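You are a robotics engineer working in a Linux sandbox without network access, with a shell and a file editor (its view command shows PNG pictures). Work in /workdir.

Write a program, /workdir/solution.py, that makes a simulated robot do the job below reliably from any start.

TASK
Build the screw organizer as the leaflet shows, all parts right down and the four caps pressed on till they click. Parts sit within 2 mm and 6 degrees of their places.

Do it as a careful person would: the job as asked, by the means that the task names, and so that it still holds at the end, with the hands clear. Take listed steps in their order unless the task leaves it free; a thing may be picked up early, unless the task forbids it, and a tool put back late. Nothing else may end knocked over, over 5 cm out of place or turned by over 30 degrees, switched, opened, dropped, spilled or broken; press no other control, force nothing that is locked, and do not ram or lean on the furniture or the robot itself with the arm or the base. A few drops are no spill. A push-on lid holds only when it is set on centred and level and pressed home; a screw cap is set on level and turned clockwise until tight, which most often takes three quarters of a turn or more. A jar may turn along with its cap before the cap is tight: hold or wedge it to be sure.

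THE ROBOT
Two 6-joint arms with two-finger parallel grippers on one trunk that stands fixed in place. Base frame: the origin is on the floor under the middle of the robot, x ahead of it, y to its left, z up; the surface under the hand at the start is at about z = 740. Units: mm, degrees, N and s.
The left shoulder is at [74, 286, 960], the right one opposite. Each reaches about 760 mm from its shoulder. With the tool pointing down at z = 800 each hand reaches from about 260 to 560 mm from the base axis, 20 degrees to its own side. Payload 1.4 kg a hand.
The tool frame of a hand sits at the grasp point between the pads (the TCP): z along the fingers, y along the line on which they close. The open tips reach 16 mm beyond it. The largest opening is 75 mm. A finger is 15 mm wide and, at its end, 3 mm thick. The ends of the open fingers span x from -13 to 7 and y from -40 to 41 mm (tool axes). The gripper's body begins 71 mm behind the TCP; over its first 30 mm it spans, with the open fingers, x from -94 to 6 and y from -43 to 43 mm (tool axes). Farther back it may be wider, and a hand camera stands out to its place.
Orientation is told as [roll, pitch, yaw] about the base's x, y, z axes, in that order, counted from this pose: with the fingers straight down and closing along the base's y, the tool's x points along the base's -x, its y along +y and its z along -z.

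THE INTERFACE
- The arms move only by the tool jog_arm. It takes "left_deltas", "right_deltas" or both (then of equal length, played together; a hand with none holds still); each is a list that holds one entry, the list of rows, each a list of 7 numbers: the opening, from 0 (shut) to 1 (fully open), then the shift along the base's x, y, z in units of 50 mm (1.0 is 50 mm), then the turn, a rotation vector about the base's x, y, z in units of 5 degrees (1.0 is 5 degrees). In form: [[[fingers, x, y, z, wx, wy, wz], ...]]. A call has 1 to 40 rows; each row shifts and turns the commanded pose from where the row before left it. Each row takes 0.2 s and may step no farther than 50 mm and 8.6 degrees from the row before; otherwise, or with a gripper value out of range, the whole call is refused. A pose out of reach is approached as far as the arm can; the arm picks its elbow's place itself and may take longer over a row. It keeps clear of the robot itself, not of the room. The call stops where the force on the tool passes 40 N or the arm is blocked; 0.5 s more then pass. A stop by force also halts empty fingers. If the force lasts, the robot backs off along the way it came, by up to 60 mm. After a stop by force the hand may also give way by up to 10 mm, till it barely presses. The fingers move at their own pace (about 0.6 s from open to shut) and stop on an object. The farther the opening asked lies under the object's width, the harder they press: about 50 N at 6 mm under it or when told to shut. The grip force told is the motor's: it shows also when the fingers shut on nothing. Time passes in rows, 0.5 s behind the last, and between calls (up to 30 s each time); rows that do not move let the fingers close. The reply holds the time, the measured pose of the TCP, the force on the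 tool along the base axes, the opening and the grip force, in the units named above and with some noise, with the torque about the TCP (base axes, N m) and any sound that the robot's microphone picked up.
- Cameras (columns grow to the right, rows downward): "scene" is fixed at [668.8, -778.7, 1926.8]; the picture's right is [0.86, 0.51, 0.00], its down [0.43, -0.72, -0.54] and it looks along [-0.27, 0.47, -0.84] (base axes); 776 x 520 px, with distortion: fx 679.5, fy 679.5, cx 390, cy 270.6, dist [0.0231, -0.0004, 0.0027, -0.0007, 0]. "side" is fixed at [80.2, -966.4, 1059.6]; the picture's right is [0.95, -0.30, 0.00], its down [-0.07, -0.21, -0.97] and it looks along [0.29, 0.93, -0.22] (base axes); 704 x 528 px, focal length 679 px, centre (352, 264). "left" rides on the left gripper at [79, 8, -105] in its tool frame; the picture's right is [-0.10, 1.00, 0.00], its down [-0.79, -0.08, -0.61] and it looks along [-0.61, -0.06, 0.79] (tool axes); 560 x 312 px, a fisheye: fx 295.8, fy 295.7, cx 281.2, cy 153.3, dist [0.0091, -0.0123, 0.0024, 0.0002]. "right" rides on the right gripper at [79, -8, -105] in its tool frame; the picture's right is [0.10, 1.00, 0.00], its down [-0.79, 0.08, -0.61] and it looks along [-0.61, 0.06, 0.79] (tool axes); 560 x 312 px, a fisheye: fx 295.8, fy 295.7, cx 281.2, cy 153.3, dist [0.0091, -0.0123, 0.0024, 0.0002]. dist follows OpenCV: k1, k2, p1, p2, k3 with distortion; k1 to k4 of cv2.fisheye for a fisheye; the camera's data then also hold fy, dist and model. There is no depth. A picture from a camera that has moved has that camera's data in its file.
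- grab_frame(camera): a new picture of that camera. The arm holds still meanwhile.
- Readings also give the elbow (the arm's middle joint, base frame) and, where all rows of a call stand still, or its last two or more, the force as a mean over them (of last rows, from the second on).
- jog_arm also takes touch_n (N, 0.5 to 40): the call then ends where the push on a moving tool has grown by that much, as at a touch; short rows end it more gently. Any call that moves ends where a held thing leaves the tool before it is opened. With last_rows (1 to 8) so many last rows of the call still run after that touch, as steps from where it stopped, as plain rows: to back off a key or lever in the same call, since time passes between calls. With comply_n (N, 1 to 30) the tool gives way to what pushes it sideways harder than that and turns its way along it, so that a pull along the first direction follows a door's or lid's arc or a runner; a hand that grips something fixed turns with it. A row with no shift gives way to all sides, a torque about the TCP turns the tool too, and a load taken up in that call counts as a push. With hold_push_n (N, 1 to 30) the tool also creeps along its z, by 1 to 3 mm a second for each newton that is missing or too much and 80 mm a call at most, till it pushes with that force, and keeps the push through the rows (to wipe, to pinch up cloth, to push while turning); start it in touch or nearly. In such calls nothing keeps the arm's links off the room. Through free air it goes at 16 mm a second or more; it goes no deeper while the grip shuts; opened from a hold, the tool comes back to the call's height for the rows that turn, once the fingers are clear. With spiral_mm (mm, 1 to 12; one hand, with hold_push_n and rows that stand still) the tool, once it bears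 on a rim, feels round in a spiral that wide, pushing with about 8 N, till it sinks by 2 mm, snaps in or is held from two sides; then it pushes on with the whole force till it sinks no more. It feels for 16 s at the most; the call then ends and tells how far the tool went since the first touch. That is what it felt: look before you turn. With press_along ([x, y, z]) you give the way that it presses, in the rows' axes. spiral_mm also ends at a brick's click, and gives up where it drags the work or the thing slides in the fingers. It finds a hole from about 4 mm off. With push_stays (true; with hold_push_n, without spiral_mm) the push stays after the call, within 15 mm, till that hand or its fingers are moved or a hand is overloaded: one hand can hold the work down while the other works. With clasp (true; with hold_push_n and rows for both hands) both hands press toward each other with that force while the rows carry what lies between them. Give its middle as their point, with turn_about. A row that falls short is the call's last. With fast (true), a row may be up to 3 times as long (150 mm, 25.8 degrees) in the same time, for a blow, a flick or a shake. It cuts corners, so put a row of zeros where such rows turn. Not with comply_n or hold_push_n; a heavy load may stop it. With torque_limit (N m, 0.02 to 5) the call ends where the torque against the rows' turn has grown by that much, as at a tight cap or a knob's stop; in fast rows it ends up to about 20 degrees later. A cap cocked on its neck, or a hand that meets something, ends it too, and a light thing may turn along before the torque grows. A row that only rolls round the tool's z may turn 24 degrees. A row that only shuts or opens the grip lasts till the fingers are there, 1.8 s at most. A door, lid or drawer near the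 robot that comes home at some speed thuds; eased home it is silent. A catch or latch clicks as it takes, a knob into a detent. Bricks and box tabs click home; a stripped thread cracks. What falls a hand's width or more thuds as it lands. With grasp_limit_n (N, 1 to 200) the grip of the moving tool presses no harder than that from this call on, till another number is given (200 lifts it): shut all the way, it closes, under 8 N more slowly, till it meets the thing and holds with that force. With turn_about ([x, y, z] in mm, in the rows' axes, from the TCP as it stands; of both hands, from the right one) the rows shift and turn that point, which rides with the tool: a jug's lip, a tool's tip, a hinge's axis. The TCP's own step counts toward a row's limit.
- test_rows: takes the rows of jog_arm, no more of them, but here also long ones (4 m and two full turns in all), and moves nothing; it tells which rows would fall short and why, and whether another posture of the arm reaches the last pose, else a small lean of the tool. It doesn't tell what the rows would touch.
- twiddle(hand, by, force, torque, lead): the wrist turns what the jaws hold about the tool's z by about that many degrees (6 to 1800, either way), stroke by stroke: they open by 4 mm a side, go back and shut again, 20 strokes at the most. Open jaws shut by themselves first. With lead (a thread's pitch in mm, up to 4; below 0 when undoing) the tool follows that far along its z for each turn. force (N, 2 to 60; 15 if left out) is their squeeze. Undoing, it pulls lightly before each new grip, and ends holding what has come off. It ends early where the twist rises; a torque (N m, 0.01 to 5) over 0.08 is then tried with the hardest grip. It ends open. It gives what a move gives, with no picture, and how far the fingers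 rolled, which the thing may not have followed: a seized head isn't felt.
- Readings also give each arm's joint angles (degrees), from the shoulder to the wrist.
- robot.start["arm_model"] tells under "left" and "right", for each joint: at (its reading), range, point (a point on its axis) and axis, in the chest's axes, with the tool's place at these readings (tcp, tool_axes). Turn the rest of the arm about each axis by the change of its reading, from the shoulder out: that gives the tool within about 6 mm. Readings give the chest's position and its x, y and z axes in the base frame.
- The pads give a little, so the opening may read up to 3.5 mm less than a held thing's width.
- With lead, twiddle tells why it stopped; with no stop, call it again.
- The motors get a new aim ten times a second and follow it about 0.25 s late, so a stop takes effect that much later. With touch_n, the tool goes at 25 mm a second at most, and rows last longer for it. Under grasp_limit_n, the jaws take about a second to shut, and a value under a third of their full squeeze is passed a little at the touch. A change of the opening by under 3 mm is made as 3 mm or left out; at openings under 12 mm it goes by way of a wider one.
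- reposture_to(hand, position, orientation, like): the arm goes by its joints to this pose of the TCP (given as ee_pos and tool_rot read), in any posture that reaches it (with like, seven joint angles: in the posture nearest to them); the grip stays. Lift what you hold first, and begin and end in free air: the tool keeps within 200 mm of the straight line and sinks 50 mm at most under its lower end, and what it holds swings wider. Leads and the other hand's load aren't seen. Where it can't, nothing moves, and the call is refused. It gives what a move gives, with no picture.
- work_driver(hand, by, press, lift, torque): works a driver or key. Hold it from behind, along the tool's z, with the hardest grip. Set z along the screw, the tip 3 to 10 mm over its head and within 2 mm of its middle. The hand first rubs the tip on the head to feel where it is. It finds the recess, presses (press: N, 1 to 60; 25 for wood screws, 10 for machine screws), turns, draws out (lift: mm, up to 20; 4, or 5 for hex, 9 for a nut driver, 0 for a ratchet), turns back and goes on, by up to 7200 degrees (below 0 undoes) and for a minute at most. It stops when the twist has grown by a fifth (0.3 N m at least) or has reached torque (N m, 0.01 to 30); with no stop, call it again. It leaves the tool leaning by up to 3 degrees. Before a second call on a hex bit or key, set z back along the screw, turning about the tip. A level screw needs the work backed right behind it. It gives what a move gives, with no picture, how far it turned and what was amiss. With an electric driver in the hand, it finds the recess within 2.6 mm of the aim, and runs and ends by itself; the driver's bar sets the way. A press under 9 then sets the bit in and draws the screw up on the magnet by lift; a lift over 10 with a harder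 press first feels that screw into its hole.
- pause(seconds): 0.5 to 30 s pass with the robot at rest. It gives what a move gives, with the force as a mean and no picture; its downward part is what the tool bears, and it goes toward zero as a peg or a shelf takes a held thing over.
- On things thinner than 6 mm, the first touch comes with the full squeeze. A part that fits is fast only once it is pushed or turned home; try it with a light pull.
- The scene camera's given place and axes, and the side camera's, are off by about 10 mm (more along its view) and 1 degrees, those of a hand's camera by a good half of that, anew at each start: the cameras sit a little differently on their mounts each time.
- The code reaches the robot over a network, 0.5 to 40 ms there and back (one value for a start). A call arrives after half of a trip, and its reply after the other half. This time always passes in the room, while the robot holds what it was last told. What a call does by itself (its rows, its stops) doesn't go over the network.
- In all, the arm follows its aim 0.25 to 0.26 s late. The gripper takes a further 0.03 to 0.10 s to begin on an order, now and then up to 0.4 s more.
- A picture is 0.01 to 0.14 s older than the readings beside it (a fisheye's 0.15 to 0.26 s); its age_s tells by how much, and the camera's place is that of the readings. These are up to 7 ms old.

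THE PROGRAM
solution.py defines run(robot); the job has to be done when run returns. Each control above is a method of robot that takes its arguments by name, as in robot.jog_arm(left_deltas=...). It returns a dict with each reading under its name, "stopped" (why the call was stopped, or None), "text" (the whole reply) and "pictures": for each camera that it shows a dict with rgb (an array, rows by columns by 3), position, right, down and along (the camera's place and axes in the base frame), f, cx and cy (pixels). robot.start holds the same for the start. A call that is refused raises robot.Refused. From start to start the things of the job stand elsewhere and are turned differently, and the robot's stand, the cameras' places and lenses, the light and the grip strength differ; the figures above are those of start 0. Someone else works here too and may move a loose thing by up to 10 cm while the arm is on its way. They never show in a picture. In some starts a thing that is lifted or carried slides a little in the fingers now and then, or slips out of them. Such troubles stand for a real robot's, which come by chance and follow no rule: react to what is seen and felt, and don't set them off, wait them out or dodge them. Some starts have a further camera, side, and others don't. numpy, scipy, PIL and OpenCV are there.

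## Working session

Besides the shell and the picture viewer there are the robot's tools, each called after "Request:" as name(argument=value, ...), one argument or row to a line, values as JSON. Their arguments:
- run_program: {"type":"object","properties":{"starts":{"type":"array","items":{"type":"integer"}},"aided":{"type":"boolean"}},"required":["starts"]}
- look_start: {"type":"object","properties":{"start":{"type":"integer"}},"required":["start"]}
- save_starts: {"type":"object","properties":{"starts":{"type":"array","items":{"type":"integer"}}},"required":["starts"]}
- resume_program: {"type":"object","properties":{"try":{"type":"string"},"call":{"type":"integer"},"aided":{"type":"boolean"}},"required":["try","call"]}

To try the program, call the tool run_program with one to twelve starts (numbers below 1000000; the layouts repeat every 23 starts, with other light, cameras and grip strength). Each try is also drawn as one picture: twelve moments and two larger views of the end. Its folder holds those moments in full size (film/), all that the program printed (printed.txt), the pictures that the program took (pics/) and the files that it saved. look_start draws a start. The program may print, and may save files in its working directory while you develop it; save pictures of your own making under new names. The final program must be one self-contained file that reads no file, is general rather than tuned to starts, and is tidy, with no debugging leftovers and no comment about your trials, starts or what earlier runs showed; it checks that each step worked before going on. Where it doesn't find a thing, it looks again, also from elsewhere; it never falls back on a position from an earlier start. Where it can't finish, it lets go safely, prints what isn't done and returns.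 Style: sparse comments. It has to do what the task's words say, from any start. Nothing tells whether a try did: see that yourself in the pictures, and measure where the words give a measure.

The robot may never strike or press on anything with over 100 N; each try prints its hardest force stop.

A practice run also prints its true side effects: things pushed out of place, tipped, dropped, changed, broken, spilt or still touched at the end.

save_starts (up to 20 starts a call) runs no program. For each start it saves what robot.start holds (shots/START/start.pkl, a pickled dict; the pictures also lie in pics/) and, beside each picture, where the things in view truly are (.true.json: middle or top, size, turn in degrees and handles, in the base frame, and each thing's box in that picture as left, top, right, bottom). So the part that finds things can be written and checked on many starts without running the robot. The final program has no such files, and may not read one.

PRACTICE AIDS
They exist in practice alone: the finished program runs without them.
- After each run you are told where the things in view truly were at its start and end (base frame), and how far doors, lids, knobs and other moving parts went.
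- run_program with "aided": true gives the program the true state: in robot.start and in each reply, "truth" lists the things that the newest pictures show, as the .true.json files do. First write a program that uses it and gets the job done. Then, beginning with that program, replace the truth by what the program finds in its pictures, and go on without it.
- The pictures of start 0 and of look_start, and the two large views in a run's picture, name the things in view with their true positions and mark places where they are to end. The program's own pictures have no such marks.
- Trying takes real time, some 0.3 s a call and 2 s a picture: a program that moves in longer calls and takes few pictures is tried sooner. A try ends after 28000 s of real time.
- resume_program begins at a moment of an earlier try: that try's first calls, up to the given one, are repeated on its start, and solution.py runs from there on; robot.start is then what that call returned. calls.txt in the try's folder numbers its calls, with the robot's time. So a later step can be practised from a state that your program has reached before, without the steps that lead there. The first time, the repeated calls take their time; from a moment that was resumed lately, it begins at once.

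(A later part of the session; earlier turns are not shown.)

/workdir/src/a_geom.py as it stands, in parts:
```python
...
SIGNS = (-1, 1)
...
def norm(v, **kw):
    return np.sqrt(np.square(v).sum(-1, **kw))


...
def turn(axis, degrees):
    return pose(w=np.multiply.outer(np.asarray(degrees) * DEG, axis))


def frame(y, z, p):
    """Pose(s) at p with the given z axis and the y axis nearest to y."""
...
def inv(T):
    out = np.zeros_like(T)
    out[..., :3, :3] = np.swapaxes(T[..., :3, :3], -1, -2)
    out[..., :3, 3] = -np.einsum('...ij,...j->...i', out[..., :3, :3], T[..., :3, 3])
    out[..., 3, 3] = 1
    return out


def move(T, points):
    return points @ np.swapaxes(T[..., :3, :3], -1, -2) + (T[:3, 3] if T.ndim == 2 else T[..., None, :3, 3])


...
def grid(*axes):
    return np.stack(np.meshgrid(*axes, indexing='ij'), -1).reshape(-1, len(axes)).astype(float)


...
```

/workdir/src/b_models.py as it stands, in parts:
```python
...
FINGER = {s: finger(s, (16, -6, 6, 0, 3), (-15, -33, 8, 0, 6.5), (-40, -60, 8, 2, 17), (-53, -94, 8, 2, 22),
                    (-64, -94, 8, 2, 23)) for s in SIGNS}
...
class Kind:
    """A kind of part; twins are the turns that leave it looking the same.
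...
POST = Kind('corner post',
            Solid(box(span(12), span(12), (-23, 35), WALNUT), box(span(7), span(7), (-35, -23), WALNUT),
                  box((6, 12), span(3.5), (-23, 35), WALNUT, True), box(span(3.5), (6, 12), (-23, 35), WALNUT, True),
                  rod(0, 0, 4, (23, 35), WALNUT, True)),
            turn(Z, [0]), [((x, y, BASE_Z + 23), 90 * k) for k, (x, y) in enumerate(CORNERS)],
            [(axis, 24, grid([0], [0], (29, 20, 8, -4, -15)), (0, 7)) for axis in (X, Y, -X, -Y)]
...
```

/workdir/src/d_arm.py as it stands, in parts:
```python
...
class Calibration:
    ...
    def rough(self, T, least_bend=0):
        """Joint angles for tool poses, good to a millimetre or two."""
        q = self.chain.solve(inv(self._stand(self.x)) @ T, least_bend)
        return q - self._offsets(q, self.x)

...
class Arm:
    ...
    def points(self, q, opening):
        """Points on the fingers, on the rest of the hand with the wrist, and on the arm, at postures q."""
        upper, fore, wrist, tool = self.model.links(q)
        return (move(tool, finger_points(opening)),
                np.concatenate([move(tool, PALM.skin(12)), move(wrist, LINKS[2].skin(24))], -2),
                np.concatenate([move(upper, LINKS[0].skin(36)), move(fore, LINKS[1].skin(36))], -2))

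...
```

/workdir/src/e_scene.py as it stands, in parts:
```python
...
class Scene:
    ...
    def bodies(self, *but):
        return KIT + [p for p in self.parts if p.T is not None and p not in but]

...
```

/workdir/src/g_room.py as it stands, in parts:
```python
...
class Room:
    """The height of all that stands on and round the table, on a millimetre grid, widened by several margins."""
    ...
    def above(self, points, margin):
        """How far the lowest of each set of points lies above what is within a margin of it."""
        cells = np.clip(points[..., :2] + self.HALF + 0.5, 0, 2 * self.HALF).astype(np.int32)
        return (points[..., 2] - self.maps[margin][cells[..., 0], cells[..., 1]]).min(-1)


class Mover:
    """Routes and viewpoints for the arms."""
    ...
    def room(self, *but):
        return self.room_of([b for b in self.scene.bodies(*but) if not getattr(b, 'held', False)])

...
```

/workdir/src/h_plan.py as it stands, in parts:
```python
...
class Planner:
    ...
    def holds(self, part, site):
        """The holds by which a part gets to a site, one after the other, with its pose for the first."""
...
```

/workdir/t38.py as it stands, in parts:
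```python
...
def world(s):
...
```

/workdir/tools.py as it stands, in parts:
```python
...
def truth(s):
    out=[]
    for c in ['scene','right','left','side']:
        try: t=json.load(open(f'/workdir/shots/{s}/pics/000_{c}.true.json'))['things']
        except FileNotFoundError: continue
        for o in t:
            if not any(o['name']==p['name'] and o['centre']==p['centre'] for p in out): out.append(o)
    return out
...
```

```bash
cd /workdir; cat src/p_main.py src/f_find.py; cat t41.py t55.py t38.py
```

```text
# ---------------------------------------------------------------- the job

PATIENCE = 10


class Builder:
    def __init__(self, robot):
        self.scene = Scene(robot)
        self.mover = Mover(self.scene)
        self.looker, self.planner = Looker(self.scene, self.mover), Planner(self.scene, self.mover)
        self.handler = Handler(self.scene, self.mover)
        self.part = self.site = None

    def open_sites(self, kind):
        return [site for site in kind.sites if not any(part.site is site for part in self.scene.parts)]

    def carry(self, part, site):
        """Takes a part to a site, through as many hands as it needs. Gives pictures of it as it was let go."""
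        for _ in range(5):
            holds, T = self.planner.holds(part, site)
            if not part.held:
                self.handler.pick(holds[0], part, T)
            elif len(holds) > 1:
                self.handler.hand_over(*holds[:2], self.planner.meetings(part.kind, *holds[:2], 6))
            else:
                return Insertion(self.handler, self.planner, holds[0].arm, site).run()
        raise Trouble(f'the {part.kind.name} does not come to lie right in the hand')

    def locate(self, part, views):
        """Finds a part that was let go in or over its site. Gives how high its keys stand."""
        kind, site, others, views = part.kind, part.site, self.scene.bodies(part), list(views)
        rise = max(part.T[2, 3] - site[2, 3], 0)
        middle = shift(Z, -rise / 2) @ part.T
        for look in range(4):
            if look or not views:
                views += self.looker.close_up(part, views) or self.scene.shoot(*self.scene.mounts)
            home = refit(part.solid, site, kind.foot(site), kind.slack(site), views, others)
            free = refit(part.solid, middle, middle, spread((0.8, 0.8, 1 + rise / 2), 2), views, others, 2)
            fit = free if free.score > home.score + 0.06 * home.count else home
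            note(' LOCATE', 'home', gap(home.T, site) / np.repeat([1, DEG], 3), 'q %.2f n %d s %.0f' % (home.quality, home.count, home.score),
                 'free', gap(free.T, site) / np.repeat([1, DEG], 3), 'q %.2f n %d s %.0f' % (free.quality, free.count, free.score))
            if fit.quality > 0.5 and fit.count > 50:
                break
        off = move(fit.T, kind.keys) - move(site, kind.keys)
        if fit.quality < 0.4 or norm(off[:, :2]).max() > 6 or fit.T[2, 2] < 0.96:
            part.site, part.certain = None, False
            raise Trouble(f'the {kind.name} is not in its place')
        part.T, part.certain = fit.T, True
        return off[:, 2]

    def finish(self, part, views=()):
        """Checks a part that was let go in its site, and pushes it down until it is home."""
        snaps = part.kind is CAP
        for force in (22, 28, 32, None) if snaps else (5, 10, 18, None):
            if snaps and part.clicked:
                note(' FINAL', '[0]')
                part.T, part.home = part.site, True
                return
            rises = self.locate(part, views)
            if rises.max() < (1.5 if force is None else -np.inf if snaps else 1):
                note(' FINAL', gap(part.T, part.site) / np.repeat([1, DEG], 3))
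                part.home = True
                return
            if force:
                along = np.clip((rises - rises.mean()) @ part.kind.keys[:, 0] / 8, -40, 40) * bool(part.kind.stock)
                spot = move(part.T, np.array([along, 0, part.solid.high[2]]))
                views = self.handler.push(*self.planner.poke(part, spot, rises.mean()), part, rises.mean(), force)
        part.site = None
        raise Trouble(f'the {part.kind.name} does not go down')

    def next_job(self):
        """The part to work on and where it is to go, or None when all are home."""
        parts = self.scene.parts
        if self.part is not None and self.part.held:
            return self.part, self.site
        for part in parts:
            if part.site is not None and not part.home:
                return part, part.site
        for kind in ORDER:
            sites = self.open_sites(kind)
            if sites:
                cap = kind in (POST, LONG_DIVIDER) and self.planner.walled_in()
                if cap:
                    return cap, self.planner.free_hole(cap)
                loose = [part for part in parts if part.kind is kind and part.site is None and part.T is not None]
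                if not loose:
                    raise Trouble(f'no {kind.name} is found')
                return self.planner.jobs(kind, loose, sites)[0]

    def step(self):
        """Deals with one more part; tells whether there was one."""
        self.scene.follow_kit()
        job = self.next_job()
        if job is None:
            return False
        part, site = self.part, self.site = job
        views = self.carry(part, site) if part.site is None else []
        if any(site is hole for hole in CAP_HOLDER):
            self.locate(part, views)
            part.site = None
        else:
            self.finish(part, views)
        self.part = None
        return True

    def get_clear(self):
        """Notes what the hands have lost and raises them off the work."""
        for arm in self.scene.arms:
            if arm.part is not None:
                arm.rest()
                if arm.opening < arm.width - GIVE:
                    arm.part.held, arm.part.T, arm.part = False, None, None
        if all(arm.part is self.part is not None for arm in self.scene.arms):
            self.handler.open(self.scene.arms[0])
        for arm in self.scene.arms:
            if arm.part is not None:
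                arm.part.held = True
            if self.mover.spare(arm, arm.q[None], NOBODY)[0] < 0:
                self.mover.leave(arm, upward(arm.tool))
            if arm.part is None and self.mover.spare(arm, arm.q[None])[0] < -15:
                arm.line(self.mover.clear(arm, arm.tool, -arm.tool[:3, 2], BACK_OFF))

    def take_stock(self):
        """Finds out where the kit and all loose parts are."""
        scene = self.scene
        if not scene.mounts and not scene.find_kit():
            for arm in scene.arms:
                self.mover.park(arm)
            raise Trouble('the kit is not found')
        self.get_clear()
        scene.follow_kit()
        for part in scene.parts:
            if part.T is not None and not part.certain and not part.held and part.site is None:
                part.views = []
                self.looker.inspect(part)
        if any(part.T is None for part in scene.parts):
            self.looker.find_missing()

    def build(self):
        troubles = collections.Counter()
        while max(troubles.values(), default=0) < PATIENCE:
            try:
                self.take_stock()
                while self.step():
                    pass
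                return
            except (Trouble, self.scene.robot.Refused) as trouble:
                note('TROUBLE', trouble)
                print('Trying again:', trouble)
                troubles[sum(part.home for part in self.scene.parts)] += 1
                if self.part is not None:
                    self.part.fails += 1

    def withdraw(self):
        """Sets down what is still held and takes both hands away."""
        for _ in range(4):
            try:
                self.get_clear()
                for arm in self.scene.arms:
                    if arm.part is not None:
                        self.handler.put_down(arm, self.planner.resting_place(arm))
                for arm in self.scene.arms:
                    self.mover.park(arm)
                return
            except (Trouble, self.scene.robot.Refused) as trouble:
                print('Withdrawing:', trouble)


def run(robot):
    builder = Builder(robot)
    builder.build()
    builder.withdraw()
    left = collections.Counter(part.kind.name for part in builder.scene.parts if not part.home)
    if left:
        print('Not in place:', ', '.join(f'{count} x {name}' for name, count in left.items()))
    else:
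        print('The organizer is built.')


# ---------------------------------------------------------------- finding loose parts

class Evidence:
    """How much each spot of some pictures speaks for a material where the known bodies show none of it."""

    def __init__(self, views, bodies, material):
        self.views, self.maps = views, []
        trust = np.array([2, 2, 2, 0.4, 0.4, 0.5, 1.2])
        trust[material] = 0
        for view in views:
            xs, ys = (np.arange(0.5, n, 2) for n in view.size)
            pixels = grid(ys, xs)[:, ::-1]
            hits, odds = view.hits(bodies, pixels), view.odds(pixels)
            wanted, expected = odds[:, material], odds[np.arange(len(odds)), hits.material]
            ratio = np.clip(np.log((wanted + 0.01) / (0.85 * expected + 0.15 * (1 - wanted) + 0.01)), -2, 2)
            ratio, depth, most = (np.float32(a).reshape(len(ys), -1) for a in (ratio, hits.depth, trust[hits.material]))
            self.maps.append((np.minimum(ratio, cv2.erode(most, np.ones((3, 3)))), cv2.erode(depth, np.ones((2, 2)))))

    def _read(self, k, points):
        view, (ratio, depth) = self.views[k], self.maps[k]
        pixels = view.project(points)
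        to = view.eye - points
        seen = view.shows(pixels) & (sample(depth, pixels / 2 - 0.25) > norm(to) - 5)
        return sample(ratio, pixels / 2 - 0.25) * seen, seen, to

    def at(self, points):
        """The mean over the pictures that show each point, less where they are few."""
        values, seen, _ = zip(*(self._read(k, points) for k in range(len(self.views))))
        return np.sum(values, 0) / (np.sum(seen, 0) + 1)

    def over(self, solid, poses, count=120):
        """The sum over the solid's outline at each pose, in square centimetres."""
        points, areas = solid.patches(count)
        points, areas = move(poses, points), areas @ np.swapaxes(poses[:, :3, :3], 1, 2)
        total = np.zeros(len(poses))
        for k, view in enumerate(self.views):
            if view.shows(view.project(poses[:1, :3, 3]), -40)[0]:
                value, _, to = self._read(k, points)
                total += (value * np.maximum((areas * unit(to)).sum(-1), 0)).sum(1) * (1 if view.fisheye else 0.5)
        return total / 100 + 2 * np.minimum(lowest(solid, poses) + 1, 0)


def climb(score, poses, mm, degrees, rounds=9, keep=12, brood=14):
    """Random local search from the best of some poses."""
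    values = score(poses)
    for size in np.geomspace(1, 0.15, rounds):
        best = np.argsort(-values)[:keep]
        steps = RANDOM.normal(size=(len(best) * brood, 6)) * np.repeat([mm, degrees * DEG], 3) * size
        young = nudge(np.repeat(poses[best], brood, 0), steps * (RANDOM.random(steps.shape) < 0.6))
        poses, values = np.concatenate([poses[best], young]), np.r_[values[best], score(young)]
    return poses[values.argmax()], values.max()


def lowest(solid, T):
    return move(T, solid.corners)[..., 2].min(-1)


def guesses(kind, spot, reach, n=900):
    """Poses in which a part may rest near a spot: on one of its sides, or leaning any way."""
    sides = np.concatenate([turn(X, (0, 0, 90, 180, 270)), turn(Y, (90, 270))])
    poses = turn(Z, RANDOM.uniform(0, 360, n)) @ sides[RANDOM.integers(len(sides), size=n)]
    poses[::3] = pose(w=RANDOM.normal(size=(n, 3))[::3] * 0.5) @ poses[::3]
    poses[:, 2, 3] = RANDOM.choice([0, 0, MAT_Z, MAT_Z, 18, BASE_Z], n) - lowest(kind.solid, poses)
    poses[:, :2, 3] = spot[:2] + RANDOM.normal(size=(n, 2)) * reach
    return poses


def look_alikes(kind, T):
    """The poses that give a part nearly the same outline."""
    flips = np.array([np.eye(4), turn(X, 180)])
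    if kind is CAP:
        rests = np.concatenate([flips, turn(Z, np.arange(0, 360, 60)) @ turn(X, CAP_TIPPED)])
        return np.concatenate([T @ flips, pose(T[:3, 3]) @ rests])
    if kind is POST:
        return T @ products(np.array([*flips, shift(Z, 12) @ flips[1], shift(Z, 8)]), turn(Z, (0, 90, 180, 270)))
    return T @ flips


def seeing(views, kind, T, count=6):
    """The pictures that show most of a part."""
    def gain(view):
        pixels = view.project(move(T, kind.solid.patches(30)[0]))
        return (view.shows(pixels) & (view.hits([], pixels).body < 0)).sum() * view.f[0] / norm(T[:3, 3] - view.eye)

    gains = np.array([gain(view) for view in views])
    return [views[k] for k in np.argsort(-gains)[:count] if gains[k] > 0.15 * gains.max()] or views[:1]


def levelled(T, degrees):
    """The pose with its most upright axis set upright, if that takes less than so many degrees."""
    k = abs(T[2, :3]).argmax()
    w = np.cross(T[:3, k] * np.sign(T[2, k]), Z)
    return nudge(T, np.r_[0, 0, 0, w]) if norm(w) < degrees * DEG else None


def fit_resting(kind, T, views, others, mm, degrees):
    """Fits a part that lies still, and takes it as level where it nearly is."""
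    near = min(norm(T[:3, 3] - view.eye) / view.f[0] for view in views)
    fit = fit_part(kind.solid, T, spread(mm, degrees), views, others, *stages_for(mm / near))
    level = levelled(fit.T, 10 if kind is CAP else 4)
    if level is not None:
        flat = fit_part(kind.solid, level, spread(1.2, (0.2, 0.2, 2)), views, others, (5, 3, 2.5))
        if flat.score > fit.score - 0.04 * fit.count:
            return flat
    return fit


def identify(kind, T, views, others, room):
    """The best fit among the look-alikes of a pose; its lead is by how much it beats any that lies otherwise."""
    views, fits, core = seeing(views, kind, T), [], 0.6 * kind.solid.patches(30)[0]
    for U in look_alikes(kind, T):
        U = shift(Z, max(-lowest(kind.solid, U), 0)) @ U
        fit = fit_resting(kind, U, views, others, 1.5, 8 if kind is CAP else 5)
        floating = room.above(move(fit.T, kind.solid.skin(4)), 2)
        fit.score -= 0.02 * fit.count * np.clip(max(floating, -lowest(kind.solid, fit.T)) - 2, 0, 8)
        inner = move(fit.T, core)
        if any(body.solid.holds(move(inv(body.T), inner)).mean() > 0.25 for body in others):
            fit.score, fit.quality = -fit.count, 0
        fits.append(fit)
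    best = max(fits, key=lambda fit: fit.score)
    rivals = [fit.score for fit in fits if apart(fit.T @ kind.twins, best.T)[1].min() > 22]
    best.lead = best.score - max(rivals, default=-np.inf)
    return best


def search(scene, views, missing, room):
    """Looks all over the table for parts of one material; gives those it finds their poses."""
    xs, ys = np.arange(-230, 290, 4), np.arange(-470, 471, 4)
    spots = grid(xs, ys, (5, 17, 30, 50))
    evidence = Evidence(views, scene.bodies(), missing[0].kind.material)
    heat = cv2.GaussianBlur(evidence.at(spots).reshape(len(xs), len(ys), -1), (0, 0), 1.3).ravel()
    for _ in range(len(missing) + 6):
        missing, k = [part for part in missing if part.T is None], heat.argmax()
        if not missing or heat[k] < 0.35:
            return
        found = {}
        for kind in ORDER:
            if any(part.kind is kind for part in missing):
                found[kind] = max((climb(lambda poses: evidence.over(kind.solid, poses),
                                         guesses(kind, spots[k], kind.solid.radius / 3), 4, 12) for _ in range(2)),
                                  key=lambda option: option[1])
        kind = max(found, key=lambda kind: found[kind][1])
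        T, value = found[kind]
        heat[norm(spots[:, :2] - spots[k, :2]) < 15] = 0
        if value < 4:
            continue
        fit = identify(kind, T, views, scene.bodies(), room)
        note(kind.name, spots[k], 'v', np.array([f[1] for f in found.values()]), 'q %.2f n %d lead %.0f' % (fit.quality, fit.count, fit.lead))
        if fit.quality > 0.35:
            next(part for part in missing if part.kind is kind).settle(fit, views)
            heat[kind.solid.holds(move(inv(fit.T), spots), 14)] = 0
from t38 import *
for s in (map(int,sys.argv[1:]) if sys.argv[1:] else range(23)):
    sc=world(s); b=Builder(Fake(load(s))); b.scene=sc; mv=b.mover=Mover(sc); pl=b.planner=Planner(sc,mv); t0=time.time(); out=''; last=None
    log=[]; note=lambda *a:log.append(a)
    import __main__,env; env.note=note
    while True:
        try: job=b.next_job()
        except Trouble as e: out+=' ?'; break
        if job is None: break
        part,site=job; out+=' |'*(part.kind is not last); last=part.kind
        try:
            holds,T=pl.holds(part,site); out+=' '+''.join(h.arm.hand[0] for h in holds)+'%.0f'%float(log[-1][2])
            lean=apart(inv(part.T)@T,part.kind.twins)[1].min(); out+='/%d'%round(lean)*bool(lean>1)
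        except Trouble as e: out+=' X%s'%part.T[:2,3].round()
        part.T=site
        if any(site is h for h in CAP_HOLDER): out+='H'
        else: part.site=site; part.home=True
    print(s,out,'%.0fs'%(time.time()-t0),flush=True)
from t38 import *
import env
cases=[(4,175,188),(6,158,228),(7,133,263),(7,173,343),(10,171,238),(13,174,-147),(17,-188,322),(19,161,294),(22,154,174),(22,146,303),(7,0,0),(20,0,0)]
for s,x,y in cases:
    sc=world(s); mv=Mover(sc); pl=Planner(sc,mv)
    p=min(sc.parts,key=lambda p:norm(p.T[:2,3]-[x,y])) if x else pl.walled_in()
    out=[]
    for name in ('all','noleaf','noloose','bare'):
        env.LEAFLET_X=172 if name=='all' else 300
        room=Room([] if name=='bare' else sc.bodies(p) if name!='noloose' else sc.bodies(*[q for q in sc.parts if not q.kind.stock]),sc.kit if name!='bare' else shift(X,500)@sc.kit,sc.slid)
        P=pl.picks(p,room); out.append('%s %s'%(name,['%.0f/%d'%(r.cost.min(),(r.cost<500).sum()) for r in P.values()]))
    print(s,p.T[:3,3].round(),'yaw',p.info['yaw'],'tilt',p.info['tilt'],p.info['size'],*out)
from env import *
def world(s):
    sc=Scene(Fake(load(s))); K=kitT(s)
    for a in sc.arms: a.model.kit=K; a.model.x[0]=0
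    t=truth(s); posts=[p for p in sc.parts if p.kind is POST]; caps=[p for p in sc.parts if p.kind is CAP]
    for o in t:
        c=np.array(o['centre'])-K[:3,3]; yaw=o['yaw']
        if 'corner post' in o['name']:
            p=posts.pop(); p.T=pose(c)@turn(Z,yaw)@(np.eye(4) if c[2]>30 else turn(X,90*(1 if c[1]%2<1 else -1))@turn(Z,90*RANDOM.integers(4))); p.info=o
        if 'cap' in o['name']:
            p=caps.pop(); p.info=o
            p.T=pose(c)@turn(Z,yaw)@turn(Y,o['tilt'])@shift(Z,3)
            p.T=shift(Z,max(0,-lowest(CAP.solid,p.T)))@p.T
    sc.parts=[p for p in sc.parts if p.T is not None]
    return sc
if __name__=='__main__':
  for s in (map(int,sys.argv[1:]) if sys.argv[1:] else range(23)):
    sc=world(s); mv=Mover(sc); out=[]; t0=time.time()
    for kind in ORDER:
        parts=[p for p in sc.parts if p.kind is kind]; gc=kind.grasps[2]
        pick={(a,p):Reach(a,kind,p.T,mv.room(p),20,7).cost for a in sc.arms for p in parts}
        place={(a,k):Reach(a,kind,S,mv.room(*parts),kind.entry+8,4).cost for a in sc.arms for k,S in enumerate(kind.sites)}
        D=np.array([[min((pick[a,p]+place[a,k]+gc).min() for a in sc.arms) for k in range(len(kind.sites))] for p in parts])
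        best=min(itertools.permutations(range(len(kind.sites)),len(parts)),key=lambda pm:sum(min(D[i,k],50) for i,k in enumerate(pm)))
        txt=''
        for i,k in enumerate(best):
            p=parts[i]; f=lambda tab,x:''.join(a.hand[0] for a in sc.arms if tab[a,x].min()<NEVER) or '-'
            txt+=' %.1f'%D[i,k] if D[i,k]<NEVER else ' [%s>%s %s]'%(f(pick,p),f(place,k),getattr(p,'info',{}).get('tilt',''))
        for i,k in enumerate(best): parts[i].T=kind.sites[k]
        out.append(txt)
    print(s,kitc(s).astype(int),' |'.join(out),flush=True)
```

```bash
cd /workdir; cat env.py; ls shots | head -80 | tr '\n' ' '; nproc; free -g
```

```text
import os; os.environ['OMP_NUM_THREADS']='1'; os.environ['OPENBLAS_NUM_THREADS']='1'
import time,glob,sys
from tools import *
for f in sorted(glob.glob('/workdir/src/*.py')): exec(compile(open(f).read(),f,'exec'))
np.set_printoptions(precision=2,suppress=True,linewidth=170)
def kitc(s):
    t=truth(s); w=[o['centre'] for o in t if 'wall' in o['name'] or 'divider' in o['name']]
    C={0:(395,-120),9:(395,30),14:(395,30),17:(395,-20),2:(445,30),8:(445,30),3:(445,-70),6:(445,-70),11:(445,-20),13:(445,-20),21:(445,-120),7:(545,-220),10:(545,-220),20:(545,-220),22:(545,-120)}
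    return np.array(C.get(s%23,(495,30)),float)
def kitT(s): return pose([*kitc(s),740])
def overlay(v,B,k=2,others=[],im=None):
    if im is None: im=cv2.resize(np.clip(v.smooth*1.3,0,255).astype(np.uint8),None,fx=k,fy=k,interpolation=cv2.INTER_CUBIC)
    o=Outline(v,B,others,v.eye,2,1.5)
    t,w=o.match(np.zeros(6),0.8)
    for u,ww in zip(o.pixels,w):
        cv2.circle(im,tuple(np.round(((u+.5)*k-.5)*16).astype(int)),8,(0,255,0) if ww>.5 else (255,0,255),-1,cv2.LINE_AA,4)
    return im
def rp(f):
    p=json.load(open(f[:-4]+'.json')); p['rgb']=cv2.imread(f)[...,::-1].copy(); return p
class Fake:
    Refused=RuntimeError
    def __init__(s,start): s.start=start
class Replay:
    Refused=RuntimeError
    def __init__(s,folder,check=True):
        s.start,s.calls=pickle.load(open(folder+'/log.pkl','rb')); s.n=0; s.t=0
    def __getattr__(s,name):
        def call(**kw):
            n,k,r=s.calls[s.n]; s.n+=1
            assert n==name,(n,name,s.n)
            if isinstance(r,Exception): raise r
            r=dict(r); s.t=r.get('time_s',s.t)
            if r.get('pictures'): r['pictures']={k:{**p,'rgb':cv2.imdecode(p['rgb'],1)} for k,p in r['pictures'].items()}
            return r
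        return call
VERB=[True]
def note(*a):
    if VERB[0]: print(*a)
SOLIDS={k.name:k.solid for k in ORDER}; SOLIDS.update({'F%d'%s:FINGER_SEEN[s] for s in SIGNS}); SOLIDS['P']=PALM; SOLIDS.update({'L%d'%i:s for i,s in enumerate(LINKS)})
KINDS={k.name:k for k in ORDER}
class Rec:
    def __init__(s,folder):
        folder='/workdir/runs/'+folder; s.start,s.calls=pickle.load(open(folder+'/log.pkl','rb')); s.fits=pickle.load(open(folder+'/fits.pkl','rb'))
    def view(s,d):
        p=s.calls[d['call']][2]['pictures'][d['name']]; v=View({**p,'rgb':cv2.imdecode(p['rgb'],1)})
        v.T=d['T']; v.cast=d['cast']; v.robot=[Body(SOLIDS[n],T) for n,T in d['robot']]; return v
    def get(s,f): return [s.view(d) for d in f['views']], KIT+[Body(SOLIDS[n],T) for n,T in f['others']]
    def show(s,f,T=None,k=2,crop=None):
        views,others=s.get(f); ims=[]
        for v in views:
            b=Body(SOLIDS[f['kind']],f['fit'] if T is None else T); im=overlay(v,[b],k,others)
            if crop:
                c=v.project(b.T[:3,3][None])[0]; x,y=np.clip(c-np.array(crop)/2,0,v.size-crop).astype(int); im=im[y*k:(y+crop[1])*k,x*k:(x+crop[0])*k]
            ims.append(im)
        return ims
0 1 10 11 12 13 14 15 16 17 18 19 2 20 21 22 23 24 25 26 27 28 29 3 30 31 32 33 34 35 36 37 38 39 4 5 6 7 8 9 2
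               total        used        free      shared  buff/cache   available
Mem:               3           0           3           0           0           3
Swap:              0           0           0
```

```bash
cd /workdir; time python t55.py
```

```text
4 [175. 188.  12.] yaw 93.0 tilt 90 [24.0, 24.0, 70.0] all ['3/1', '1000/0'] noleaf ['3/1', '1000/0'] noloose ['3/7', '1000/0'] bare ['2/17', '1000/0']
6 [158. 228.  12.] yaw 92.0 tilt 90 [24.0, 24.0, 70.0] all ['2/3', '1000/0'] noleaf ['2/6', '1000/0'] noloose ['2/6', '1000/0'] bare ['2/27', '1000/0']
7 [133. 263.  35.] yaw 84.0 tilt 0 [24.0, 24.0, 70.0] all ['1000/0', '1000/0'] noleaf ['1000/0', '1000/0'] noloose ['1000/0', '1000/0'] bare ['3/1', '3/2']
7 [173. 343.  35.] yaw 177.0 tilt 0 [24.0, 24.0, 70.0] all ['1000/0', '1000/0'] noleaf ['1000/0', '1000/0'] noloose ['1000/0', '1000/0'] bare ['2/4', '1000/0']
10 [171. 238.  35.] yaw -154.0 tilt 0 [24.0, 24.0, 70.0] all ['1000/0', '1000/0'] noleaf ['1000/0', '1000/0'] noloose ['1000/0', '1000/0'] bare ['1000/0', '2/4']
13 [ 174. -147.    8.] yaw 169.0 tilt 180 [30.0, 30.0, 22.0] all ['1000/0', '1000/0'] noleaf ['1000/0', '1/14'] noloose ['1000/0', '1/14'] bare ['1000/0', '1/20']
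17 [-188.  322.   12.] yaw -93.0 tilt 90 [24.0, 24.0, 70.0] all ['1000/0', '1000/0'] noleaf ['1000/0', '1000/0'] noloose ['1000/0', '1000/0'] bare ['1/64', '1/5']
19 [161. 294.  12.] yaw -93.0 tilt 90 [24.0, 24.0, 70.0] all ['3/3', '1000/0'] noleaf ['3/3', '1000/0'] noloose ['3/3', '1000/0'] bare ['2/22', '1000/0']
22 [154. 174.  12.] yaw 72.0 tilt 90 [24.0, 24.0, 70.0] all ['1000/0', '1000/0'] noleaf ['1000/0', '1000/0'] noloose ['1000/0', '1000/0'] bare ['3/4', '1000/0']
22 [146. 303.  35.] yaw 69.0 tilt 0 [24.0, 24.0, 70.0] all ['2/2', '1000/0'] noleaf ['2/2', '1000/0'] noloose ['2/2', '1000/0'] bare ['1/32', '1000/0']
7 [ 123. -101.   13.] yaw 174.0 tilt 34 [30.0, 30.0, 22.0] all ['1000/0', '3/6'] noleaf ['1000/0', '3/6'] noloose ['1000/0', '3/6'] bare ['1000/0', '1/28']
20 [138. -81.  13.] yaw 27.0 tilt 34 [30.0, 30.0, 22.0] all ['1000/0', '2/8'] noleaf ['1000/0', '2/8'] noloose ['1000/0', '1/12'] bare ['1000/0', '1/20']
real	0m3.885s
user	0m3.639s
sys	0m0.240s
```

```bash
cd /workdir; cat > t57.py <<'E'
from t38 import *
import env
cases=[(4,175,188),(6,158,228),(7,133,263),(7,173,343),(10,171,238),(19,161,294),(22,154,174),(22,146,303)]
def dense(backs,step=1.5):
    K=Kind('p',POST.solid,POST.twins,[],[], [],None,[12],POST.keys,POST.play)
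    pad = np.insert(grid(np.arange(-29, 7, 2), np.arange(-13, 16, 2)), 1, 0, 1)
    pad = pad[FINGER[1].holds(pad + 0.5 * Y)]
    out=[]
    for axis in (X,Y,-X,-Y):
        ways = move(turn(axis, np.arange(0, 360, step)), np.roll(axis, 1)[None])[:, 0]
        G = np.array([(way, anchor - back * way) for anchor in grid([0],[0],(33,29,24,16,8,0,-8,-15,-19)) for way in ways for back in backs])
        G = frame(axis, G[:, 0], G[:, 1])
        area = np.min([K.solid.holds(move(G, pad + s * (24 / 2 - 0.5) * Y)).sum(1) for s in SIGNS], 0) * 4
        ok=(area>=30)& (move(inv(G), K.solid.corners)[..., 2].min(1) > -52)
        out.append((G[ok],area[ok]))
    return [np.concatenate(c) for c in zip(*out)]
for backs in ((0,7),(0,7,12),(0,7,12,17)):
  G,area=dense(backs); print(backs,len(G))
  for s,x,y in cases:
    sc=world(s); mv=Mover(sc)
    p=min(sc.parts,key=lambda p:norm(p.T[:2,3]-[x,y])); room=mv.room(p)
    env.LEAFLET_X=200; room=Room(sc.bodies(p),sc.kit,sc.slid)
    txt=''
    for arm in sc.arms:
        tools=p.T@G; i=np.flatnonzero((abs(tools[:,2,1])<.42)&(tools[:,2,2]<.05))
        q=arm.model.rough(tools[i]); free=arm.chain.room(q); i,q=i[free>2],q[free>2]
        if not len(i): txt+=' %s -'%arm.hand; continue
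        f,h,l=arm.points(q,np.full(len(q),40.))
        tight=room.above(f,2); body=room.above(h,5); lim=room.above(l,18)-10
        sc_=np.where((tight>.5)&(lim>3),body,-99); k=sc_.argmax()
        txt+=' %s body %.1f (n>3: %d) tilt %.0f area %d tcp %s'%(arm.hand,sc_[k],(sc_>3).sum(),np.degrees(np.arccos(-tools[i[k],2,2])),area[i[k]],G[i[k],:3,3].round())
    print(' ',s,p.T[:3,3].round(),txt)
E
time python t57.py
```

```text
(0, 7) 16024
  4 [175. 188.  12.]  left body 18.0 (n>3: 24) tilt 30 area 204 tcp [ -6.   0. -22.] right -
  6 [158. 228.  12.]  left body 26.4 (n>3: 53) tilt 14 area 244 tcp [  7.   0. -21.] right body -99.0 (n>3: 0) tilt 90 area 216 tcp [ -0.   0. -15.]
  7 [133. 263.  35.]  left body 11.1 (n>3: 2) tilt 47 area 84 tcp [ 0.  5. 38.] right body -25.7 (n>3: 0) tilt 75 area 148 tcp [ 0.  0. 33.]
  7 [173. 343.  35.]  left body -2.1 (n>3: 0) tilt 50 area 140 tcp [ 5.  0. 34.] right -
  10 [171. 238.  35.]  left body -99.0 (n>3: 0) tilt 90 area 128 tcp [ 0. -7. 33.] right body 9.2 (n>3: 1) tilt 63 area 96 tcp [ 6.  0. 36.]
  19 [161. 294.  12.]  left body 27.1 (n>3: 25) tilt 24 area 260 tcp [ 6.  0. 27.] right -
  22 [154. 174.  12.]  left body -49.5 (n>3: 0) tilt 44 area 216 tcp [  0.   5. -20.] right -
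  22 [146. 303.  35.]  left body 26.8 (n>3: 38) tilt 39 area 76 tcp [ 0.  4. 38.] right -
(0, 7, 12) 24420
  4 [175. 188.  12.]  left body 23.8 (n>3: 62) tilt 33 area 120 tcp [  0.  10. -26.] right -
  6 [158. 228.  12.]  left body 31.2 (n>3: 125) tilt 14 area 140 tcp [  0. -12. -22.] right body -99.0 (n>3: 0) tilt 87 area 272 tcp [  0.  -1. -12.]
  7 [133. 263.  35.]  left body 18.7 (n>3: 5) tilt 45 area 32 tcp [ 0.  8. 41.] right body -25.7 (n>3: 0) tilt 75 area 148 tcp [ 0.  0. 33.]
  7 [173. 343.  35.]  left body 8.8 (n>3: 2) tilt 48 area 32 tcp [ 9.  0. 41.] right -
  10 [171. 238.  35.]  left body -99.0 (n>3: 0) tilt 91 area 64 tcp [  0. -12.  33.] right body 15.7 (n>3: 4) tilt 62 area 40 tcp [11.  0. 39.]
  19 [161. 294.  12.]  left body 33.5 (n>3: 60) tilt 23 area 176 tcp [-11.   0.  29.] right -
  22 [154. 174.  12.]  left body -49.5 (n>3: 0) tilt 44 area 216 tcp [  0.  -5. -20.] right -
  22 [146. 303.  35.]  left body 30.3 (n>3: 65) tilt 38 area 68 tcp [ 0.  7. 39.] right -
(0, 7, 12, 17) 32648
  4 [175. 188.  12.]  left body 29.6 (n>3: 112) tilt 32 area 76 tcp [-14.   0. -28.] right -
  6 [158. 228.  12.]  left body 36.1 (n>3: 208) tilt 14 area 104 tcp [  0. -17. -23.] right body -99.0 (n>3: 0) tilt 86 area 264 tcp [ 0. -1. -9.]
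  7 [133. 263.  35.]  left body 18.7 (n>3: 5) tilt 45 area 32 tcp [ 0.  8. 41.] right body -25.7 (n>3: 0) tilt 75 area 148 tcp [ 0.  0. 33.]
  7 [173. 343.  35.]  left body 11.9 (n>3: 4) tilt 47 area 56 tcp [12.  0. 41.] right -
  10 [171. 238.  35.]  left body -99.0 (n>3: 0) tilt 91 area 64 tcp [  0. -12.  33.] right body 22.6 (n>3: 15) tilt 60 area 36 tcp [15.  0. 42.]
  19 [161. 294.  12.]  left body 39.3 (n>3: 111) tilt 21 area 140 tcp [  0. -16.  30.] right -
  22 [154. 174.  12.]  left body -38.3 (n>3: 0) tilt 42 area 96 tcp [-13.   0. -26.] right -
  22 [146. 303.  35.]  left body 34.3 (n>3: 96) tilt 38 area 44 tcp [ 0. 10. 42.] right -
real	0m8.796s
user	0m7.564s
sys	0m1.195s
```

```bash
cd /workdir; cat tools.py; cat t56.py; ls shots/13 shots/13/pics; python - <<'E'
from tools import *
for o in truth(13): print(o)
E
```

```text
import pickle, json, numpy as np, cv2
def load(s): return pickle.load(open(f'/workdir/shots/{s}/start.pkl','rb'))
def truth(s):
    out=[]
    for c in ['scene','right','left','side']:
        try: t=json.load(open(f'/workdir/shots/{s}/pics/000_{c}.true.json'))['things']
        except FileNotFoundError: continue
        for o in t:
            if not any(o['name']==p['name'] and o['centre']==p['centre'] for p in out): out.append(o)
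    return out
def save(name,rgb): cv2.imwrite('/workdir/v/'+name+'.png',np.ascontiguousarray(rgb[...,::-1]))
def zoom(rgb,x0,y0,x1,y1,k): return cv2.resize(rgb[y0:y1,x0:x1],None,fx=k,fy=k,interpolation=cv2.INTER_CUBIC)
def plot(name,panels,cols=3,w=330,h=220):
    "panels: (title,[(x,y,style),...]); style 0 dots, 1 line"
    rows=(len(panels)+cols-1)//cols; im=np.full((rows*h,cols*w,3),255,np.uint8); C=[(200,0,0),(0,0,220),(0,150,0),(200,120,0),(150,0,150),(0,150,150)]
    for k,(title,series) in enumerate(panels):
        ox,oy=k%cols*w,k//cols*h; xs=np.concatenate([np.asarray(s[0],float) for s in series]); ys=np.concatenate([np.asarray(s[1],float) for s in series])
        x0,x1,y0,y1=xs.min(),xs.max()+1e-9,ys.min(),ys.max()+1e-9
        f=lambda x,y:(int(ox+38+(x-x0)/(x1-x0)*(w-48)),int(oy+h-20-(y-y0)/(y1-y0)*(h-40)))
        def ticks(a,b):
            s=10**np.floor(np.log10((b-a)/3+1e-12)); s*=[m for m in (1,2,5,10) if (b-a)/(s*m)<7][0]; return np.arange(np.ceil(a/s)*s,b,s)
        for t in ticks(x0,x1): cv2.line(im,f(t,y0),f(t,y1),(225,)*3); cv2.putText(im,'%g'%round(t,3),(f(t,y0)[0]-8,oy+h-6),0,.33,(0,0,0))
        for t in ticks(y0,y1): cv2.line(im,f(x0,t),f(x1,t),(225,)*3); cv2.putText(im,'%g'%round(t,3),(ox+2,f(x0,t)[1]+3),0,.33,(0,0,0))
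        cv2.putText(im,title,(ox+40,oy+13),0,.42,(0,0,0))
        for j,(x,y,st) in enumerate(series):
            P=[f(a,b) for a,b in zip(x,y)]
            if st: cv2.polylines(im,[np.array(P)],False,C[j%6],1,cv2.LINE_AA)
            else:
                for p in P: cv2.circle(im,p,2,C[j%6],-1)
    save(name,im)
from t38 import *
sc=world(7); mv=Mover(sc); a=sc.arms[0]; print(a.chain.low/DEG,a.chain.high/DEG,a.chain.root)
for x,y in ((133,263),(173,343)):
    p=min(sc.parts,key=lambda p:norm(p.T[:2,3]-[x,y])); G,w,weak=POST.grasps; tools=p.T@G; q=a.model.rough(tools); room=mv.room(p)
    ok=(abs(tools[:,2,1])<.4)&(a.chain.room(q)>-6)
    f,h,l=a.points(q[ok],opened(w[ok]))
    for row in list(zip(tools[ok],q[ok],a.chain.room(q[ok]),room.above(f,2),room.above(h,5),weak[ok]))[:40]:
        if row[0][2,3]>55: print(row[0][:3,3].round(),row[0][:3,2],(row[1]/DEG).round(),np.array(row[2:]))
    print()
shots/13:
pics
start.pkl

shots/13/pics:
000_left.json
000_left.png
000_left.true.json
000_right.json
000_right.png
000_right.true.json
000_scene.json
000_scene.png
000_scene.true.json
000_side.json
000_side.png
000_side.true.json
{'name': 'corner post', 'centre': [403.0, 386.0, 784.0], 'size': [24.0, 24.0, 70.0], 'yaw': 55.0, 'tilt': 0, 'foot_top_z': [749.0, 819.0], 'box': [281, 404, 305, 434]}
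{'name': 'corner post', 'centre': [428.0, 182.0, 784.0], 'size': [24.0, 24.0, 70.0], 'yaw': 100.0, 'tilt': 0, 'foot_top_z': [749.0, 819.0], 'box': [318, 305, 336, 327]}
{'name': 'corner post', 'centre': [612.0, 274.0, 775.0], 'size': [24.0, 24.0, 70.0], 'yaw': -4.0, 'tilt': 0, 'foot_top_z': [740.0, 810.0], 'box': [202, 312, 227, 341]}
{'name': 'corner post', 'centre': [588.0, 193.0, 775.0], 'size': [24.0, 24.0, 70.0], 'yaw': -176.0, 'tilt': 0, 'foot_top_z': [740.0, 810.0], 'box': [235, 280, 257, 308]}
{'name': 'long wall', 'centre': [532.0, 290.0, 778.0], 'size': [187.0, 6.0, 57.0], 'yaw': -90.0, 'tilt': 0, 'foot_top_z': [749.0, 806.0], 'box': [221, 298, 276, 401]}
{'name': 'long wall', 'centre': [474.0, 290.0, 778.0], 'size': [187.0, 6.0, 57.0], 'yaw': -90.0, 'tilt': 0, 'foot_top_z': [749.0, 806.0], 'box': [253, 308, 305, 412]}
{'name': 'short wall', 'centre': [416.0, 290.0, 778.0], 'size': [127.0, 6.0, 57.0], 'yaw': -90.0, 'tilt': 0, 'foot_top_z': [749.0, 806.0], 'box': [291, 333, 326, 407]}
{'name': 'short wall', 'centre': [358.0, 290.0, 778.0], 'size': [127.0, 6.0, 57.0], 'yaw': -90.0, 'tilt': 0, 'foot_top_z': [749.0, 806.0], 'box': [323, 343, 356, 419]}
{'name': 'long divider', 'centre': [474.0, -330.0, 777.0], 'size': [191.0, 6.0, 56.0], 'yaw': -90.0, 'tilt': 0, 'foot_top_z': [749.0, 805.0], 'box': [382, 93, 415, 156]}
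{'name': 'cross divider', 'centre': [358.0, -330.0, 775.0], 'size': [131.0, 6.0, 52.0], 'yaw': -90.0, 'tilt': 0, 'foot_top_z': [749.0, 801.0], 'box': [438, 119, 458, 161]}
{'name': 'long divider', 'centre': [532.0, -330.0, 777.0], 'size': [191.0, 6.0, 56.0], 'yaw': -90.0, 'tilt': 0, 'foot_top_z': [749.0, 805.0], 'box': [357, 72, 392, 150]}
{'name': 'cross divider', 'centre': [416.0, -330.0, 775.0], 'size': [131.0, 6.0, 52.0], 'yaw': -90.0, 'tilt': 0, 'foot_top_z': [749.0, 801.0], 'box': [413, 134, 423, 154]}
{'name': 'post cap', 'centre': [320.0, -181.0, 751.0], 'size': [30.0, 30.0, 22.0], 'yaw': -172.0, 'tilt': 34, 'foot_top_z': [732.0, 769.0], 'box': [437, 186, 452, 201]}
{'name': 'post cap', 'centre': [416.0, -188.0, 762.0], 'size': [30.0, 30.0, 22.0], 'yaw': -90.0, 'tilt': 0, 'foot_top_z': [751.0, 773.0], 'box': [395, 168, 409, 182]}
{'name': 'post cap', 'centre': [474.0, -188.0, 762.0], 'size': [30.0, 30.0, 22.0], 'yaw': -90.0, 'tilt': 0, 'foot_top_z': [751.0, 773.0], 'box': [369, 160, 383, 175]}
{'name': 'post cap', 'centre': [619.0, -167.0, 751.0], 'size': [30.0, 30.0, 22.0], 'yaw': 169.0, 'tilt': 180, 'foot_top_z': [740.0, 762.0], 'box': [307, 155, 317, 160]}
```

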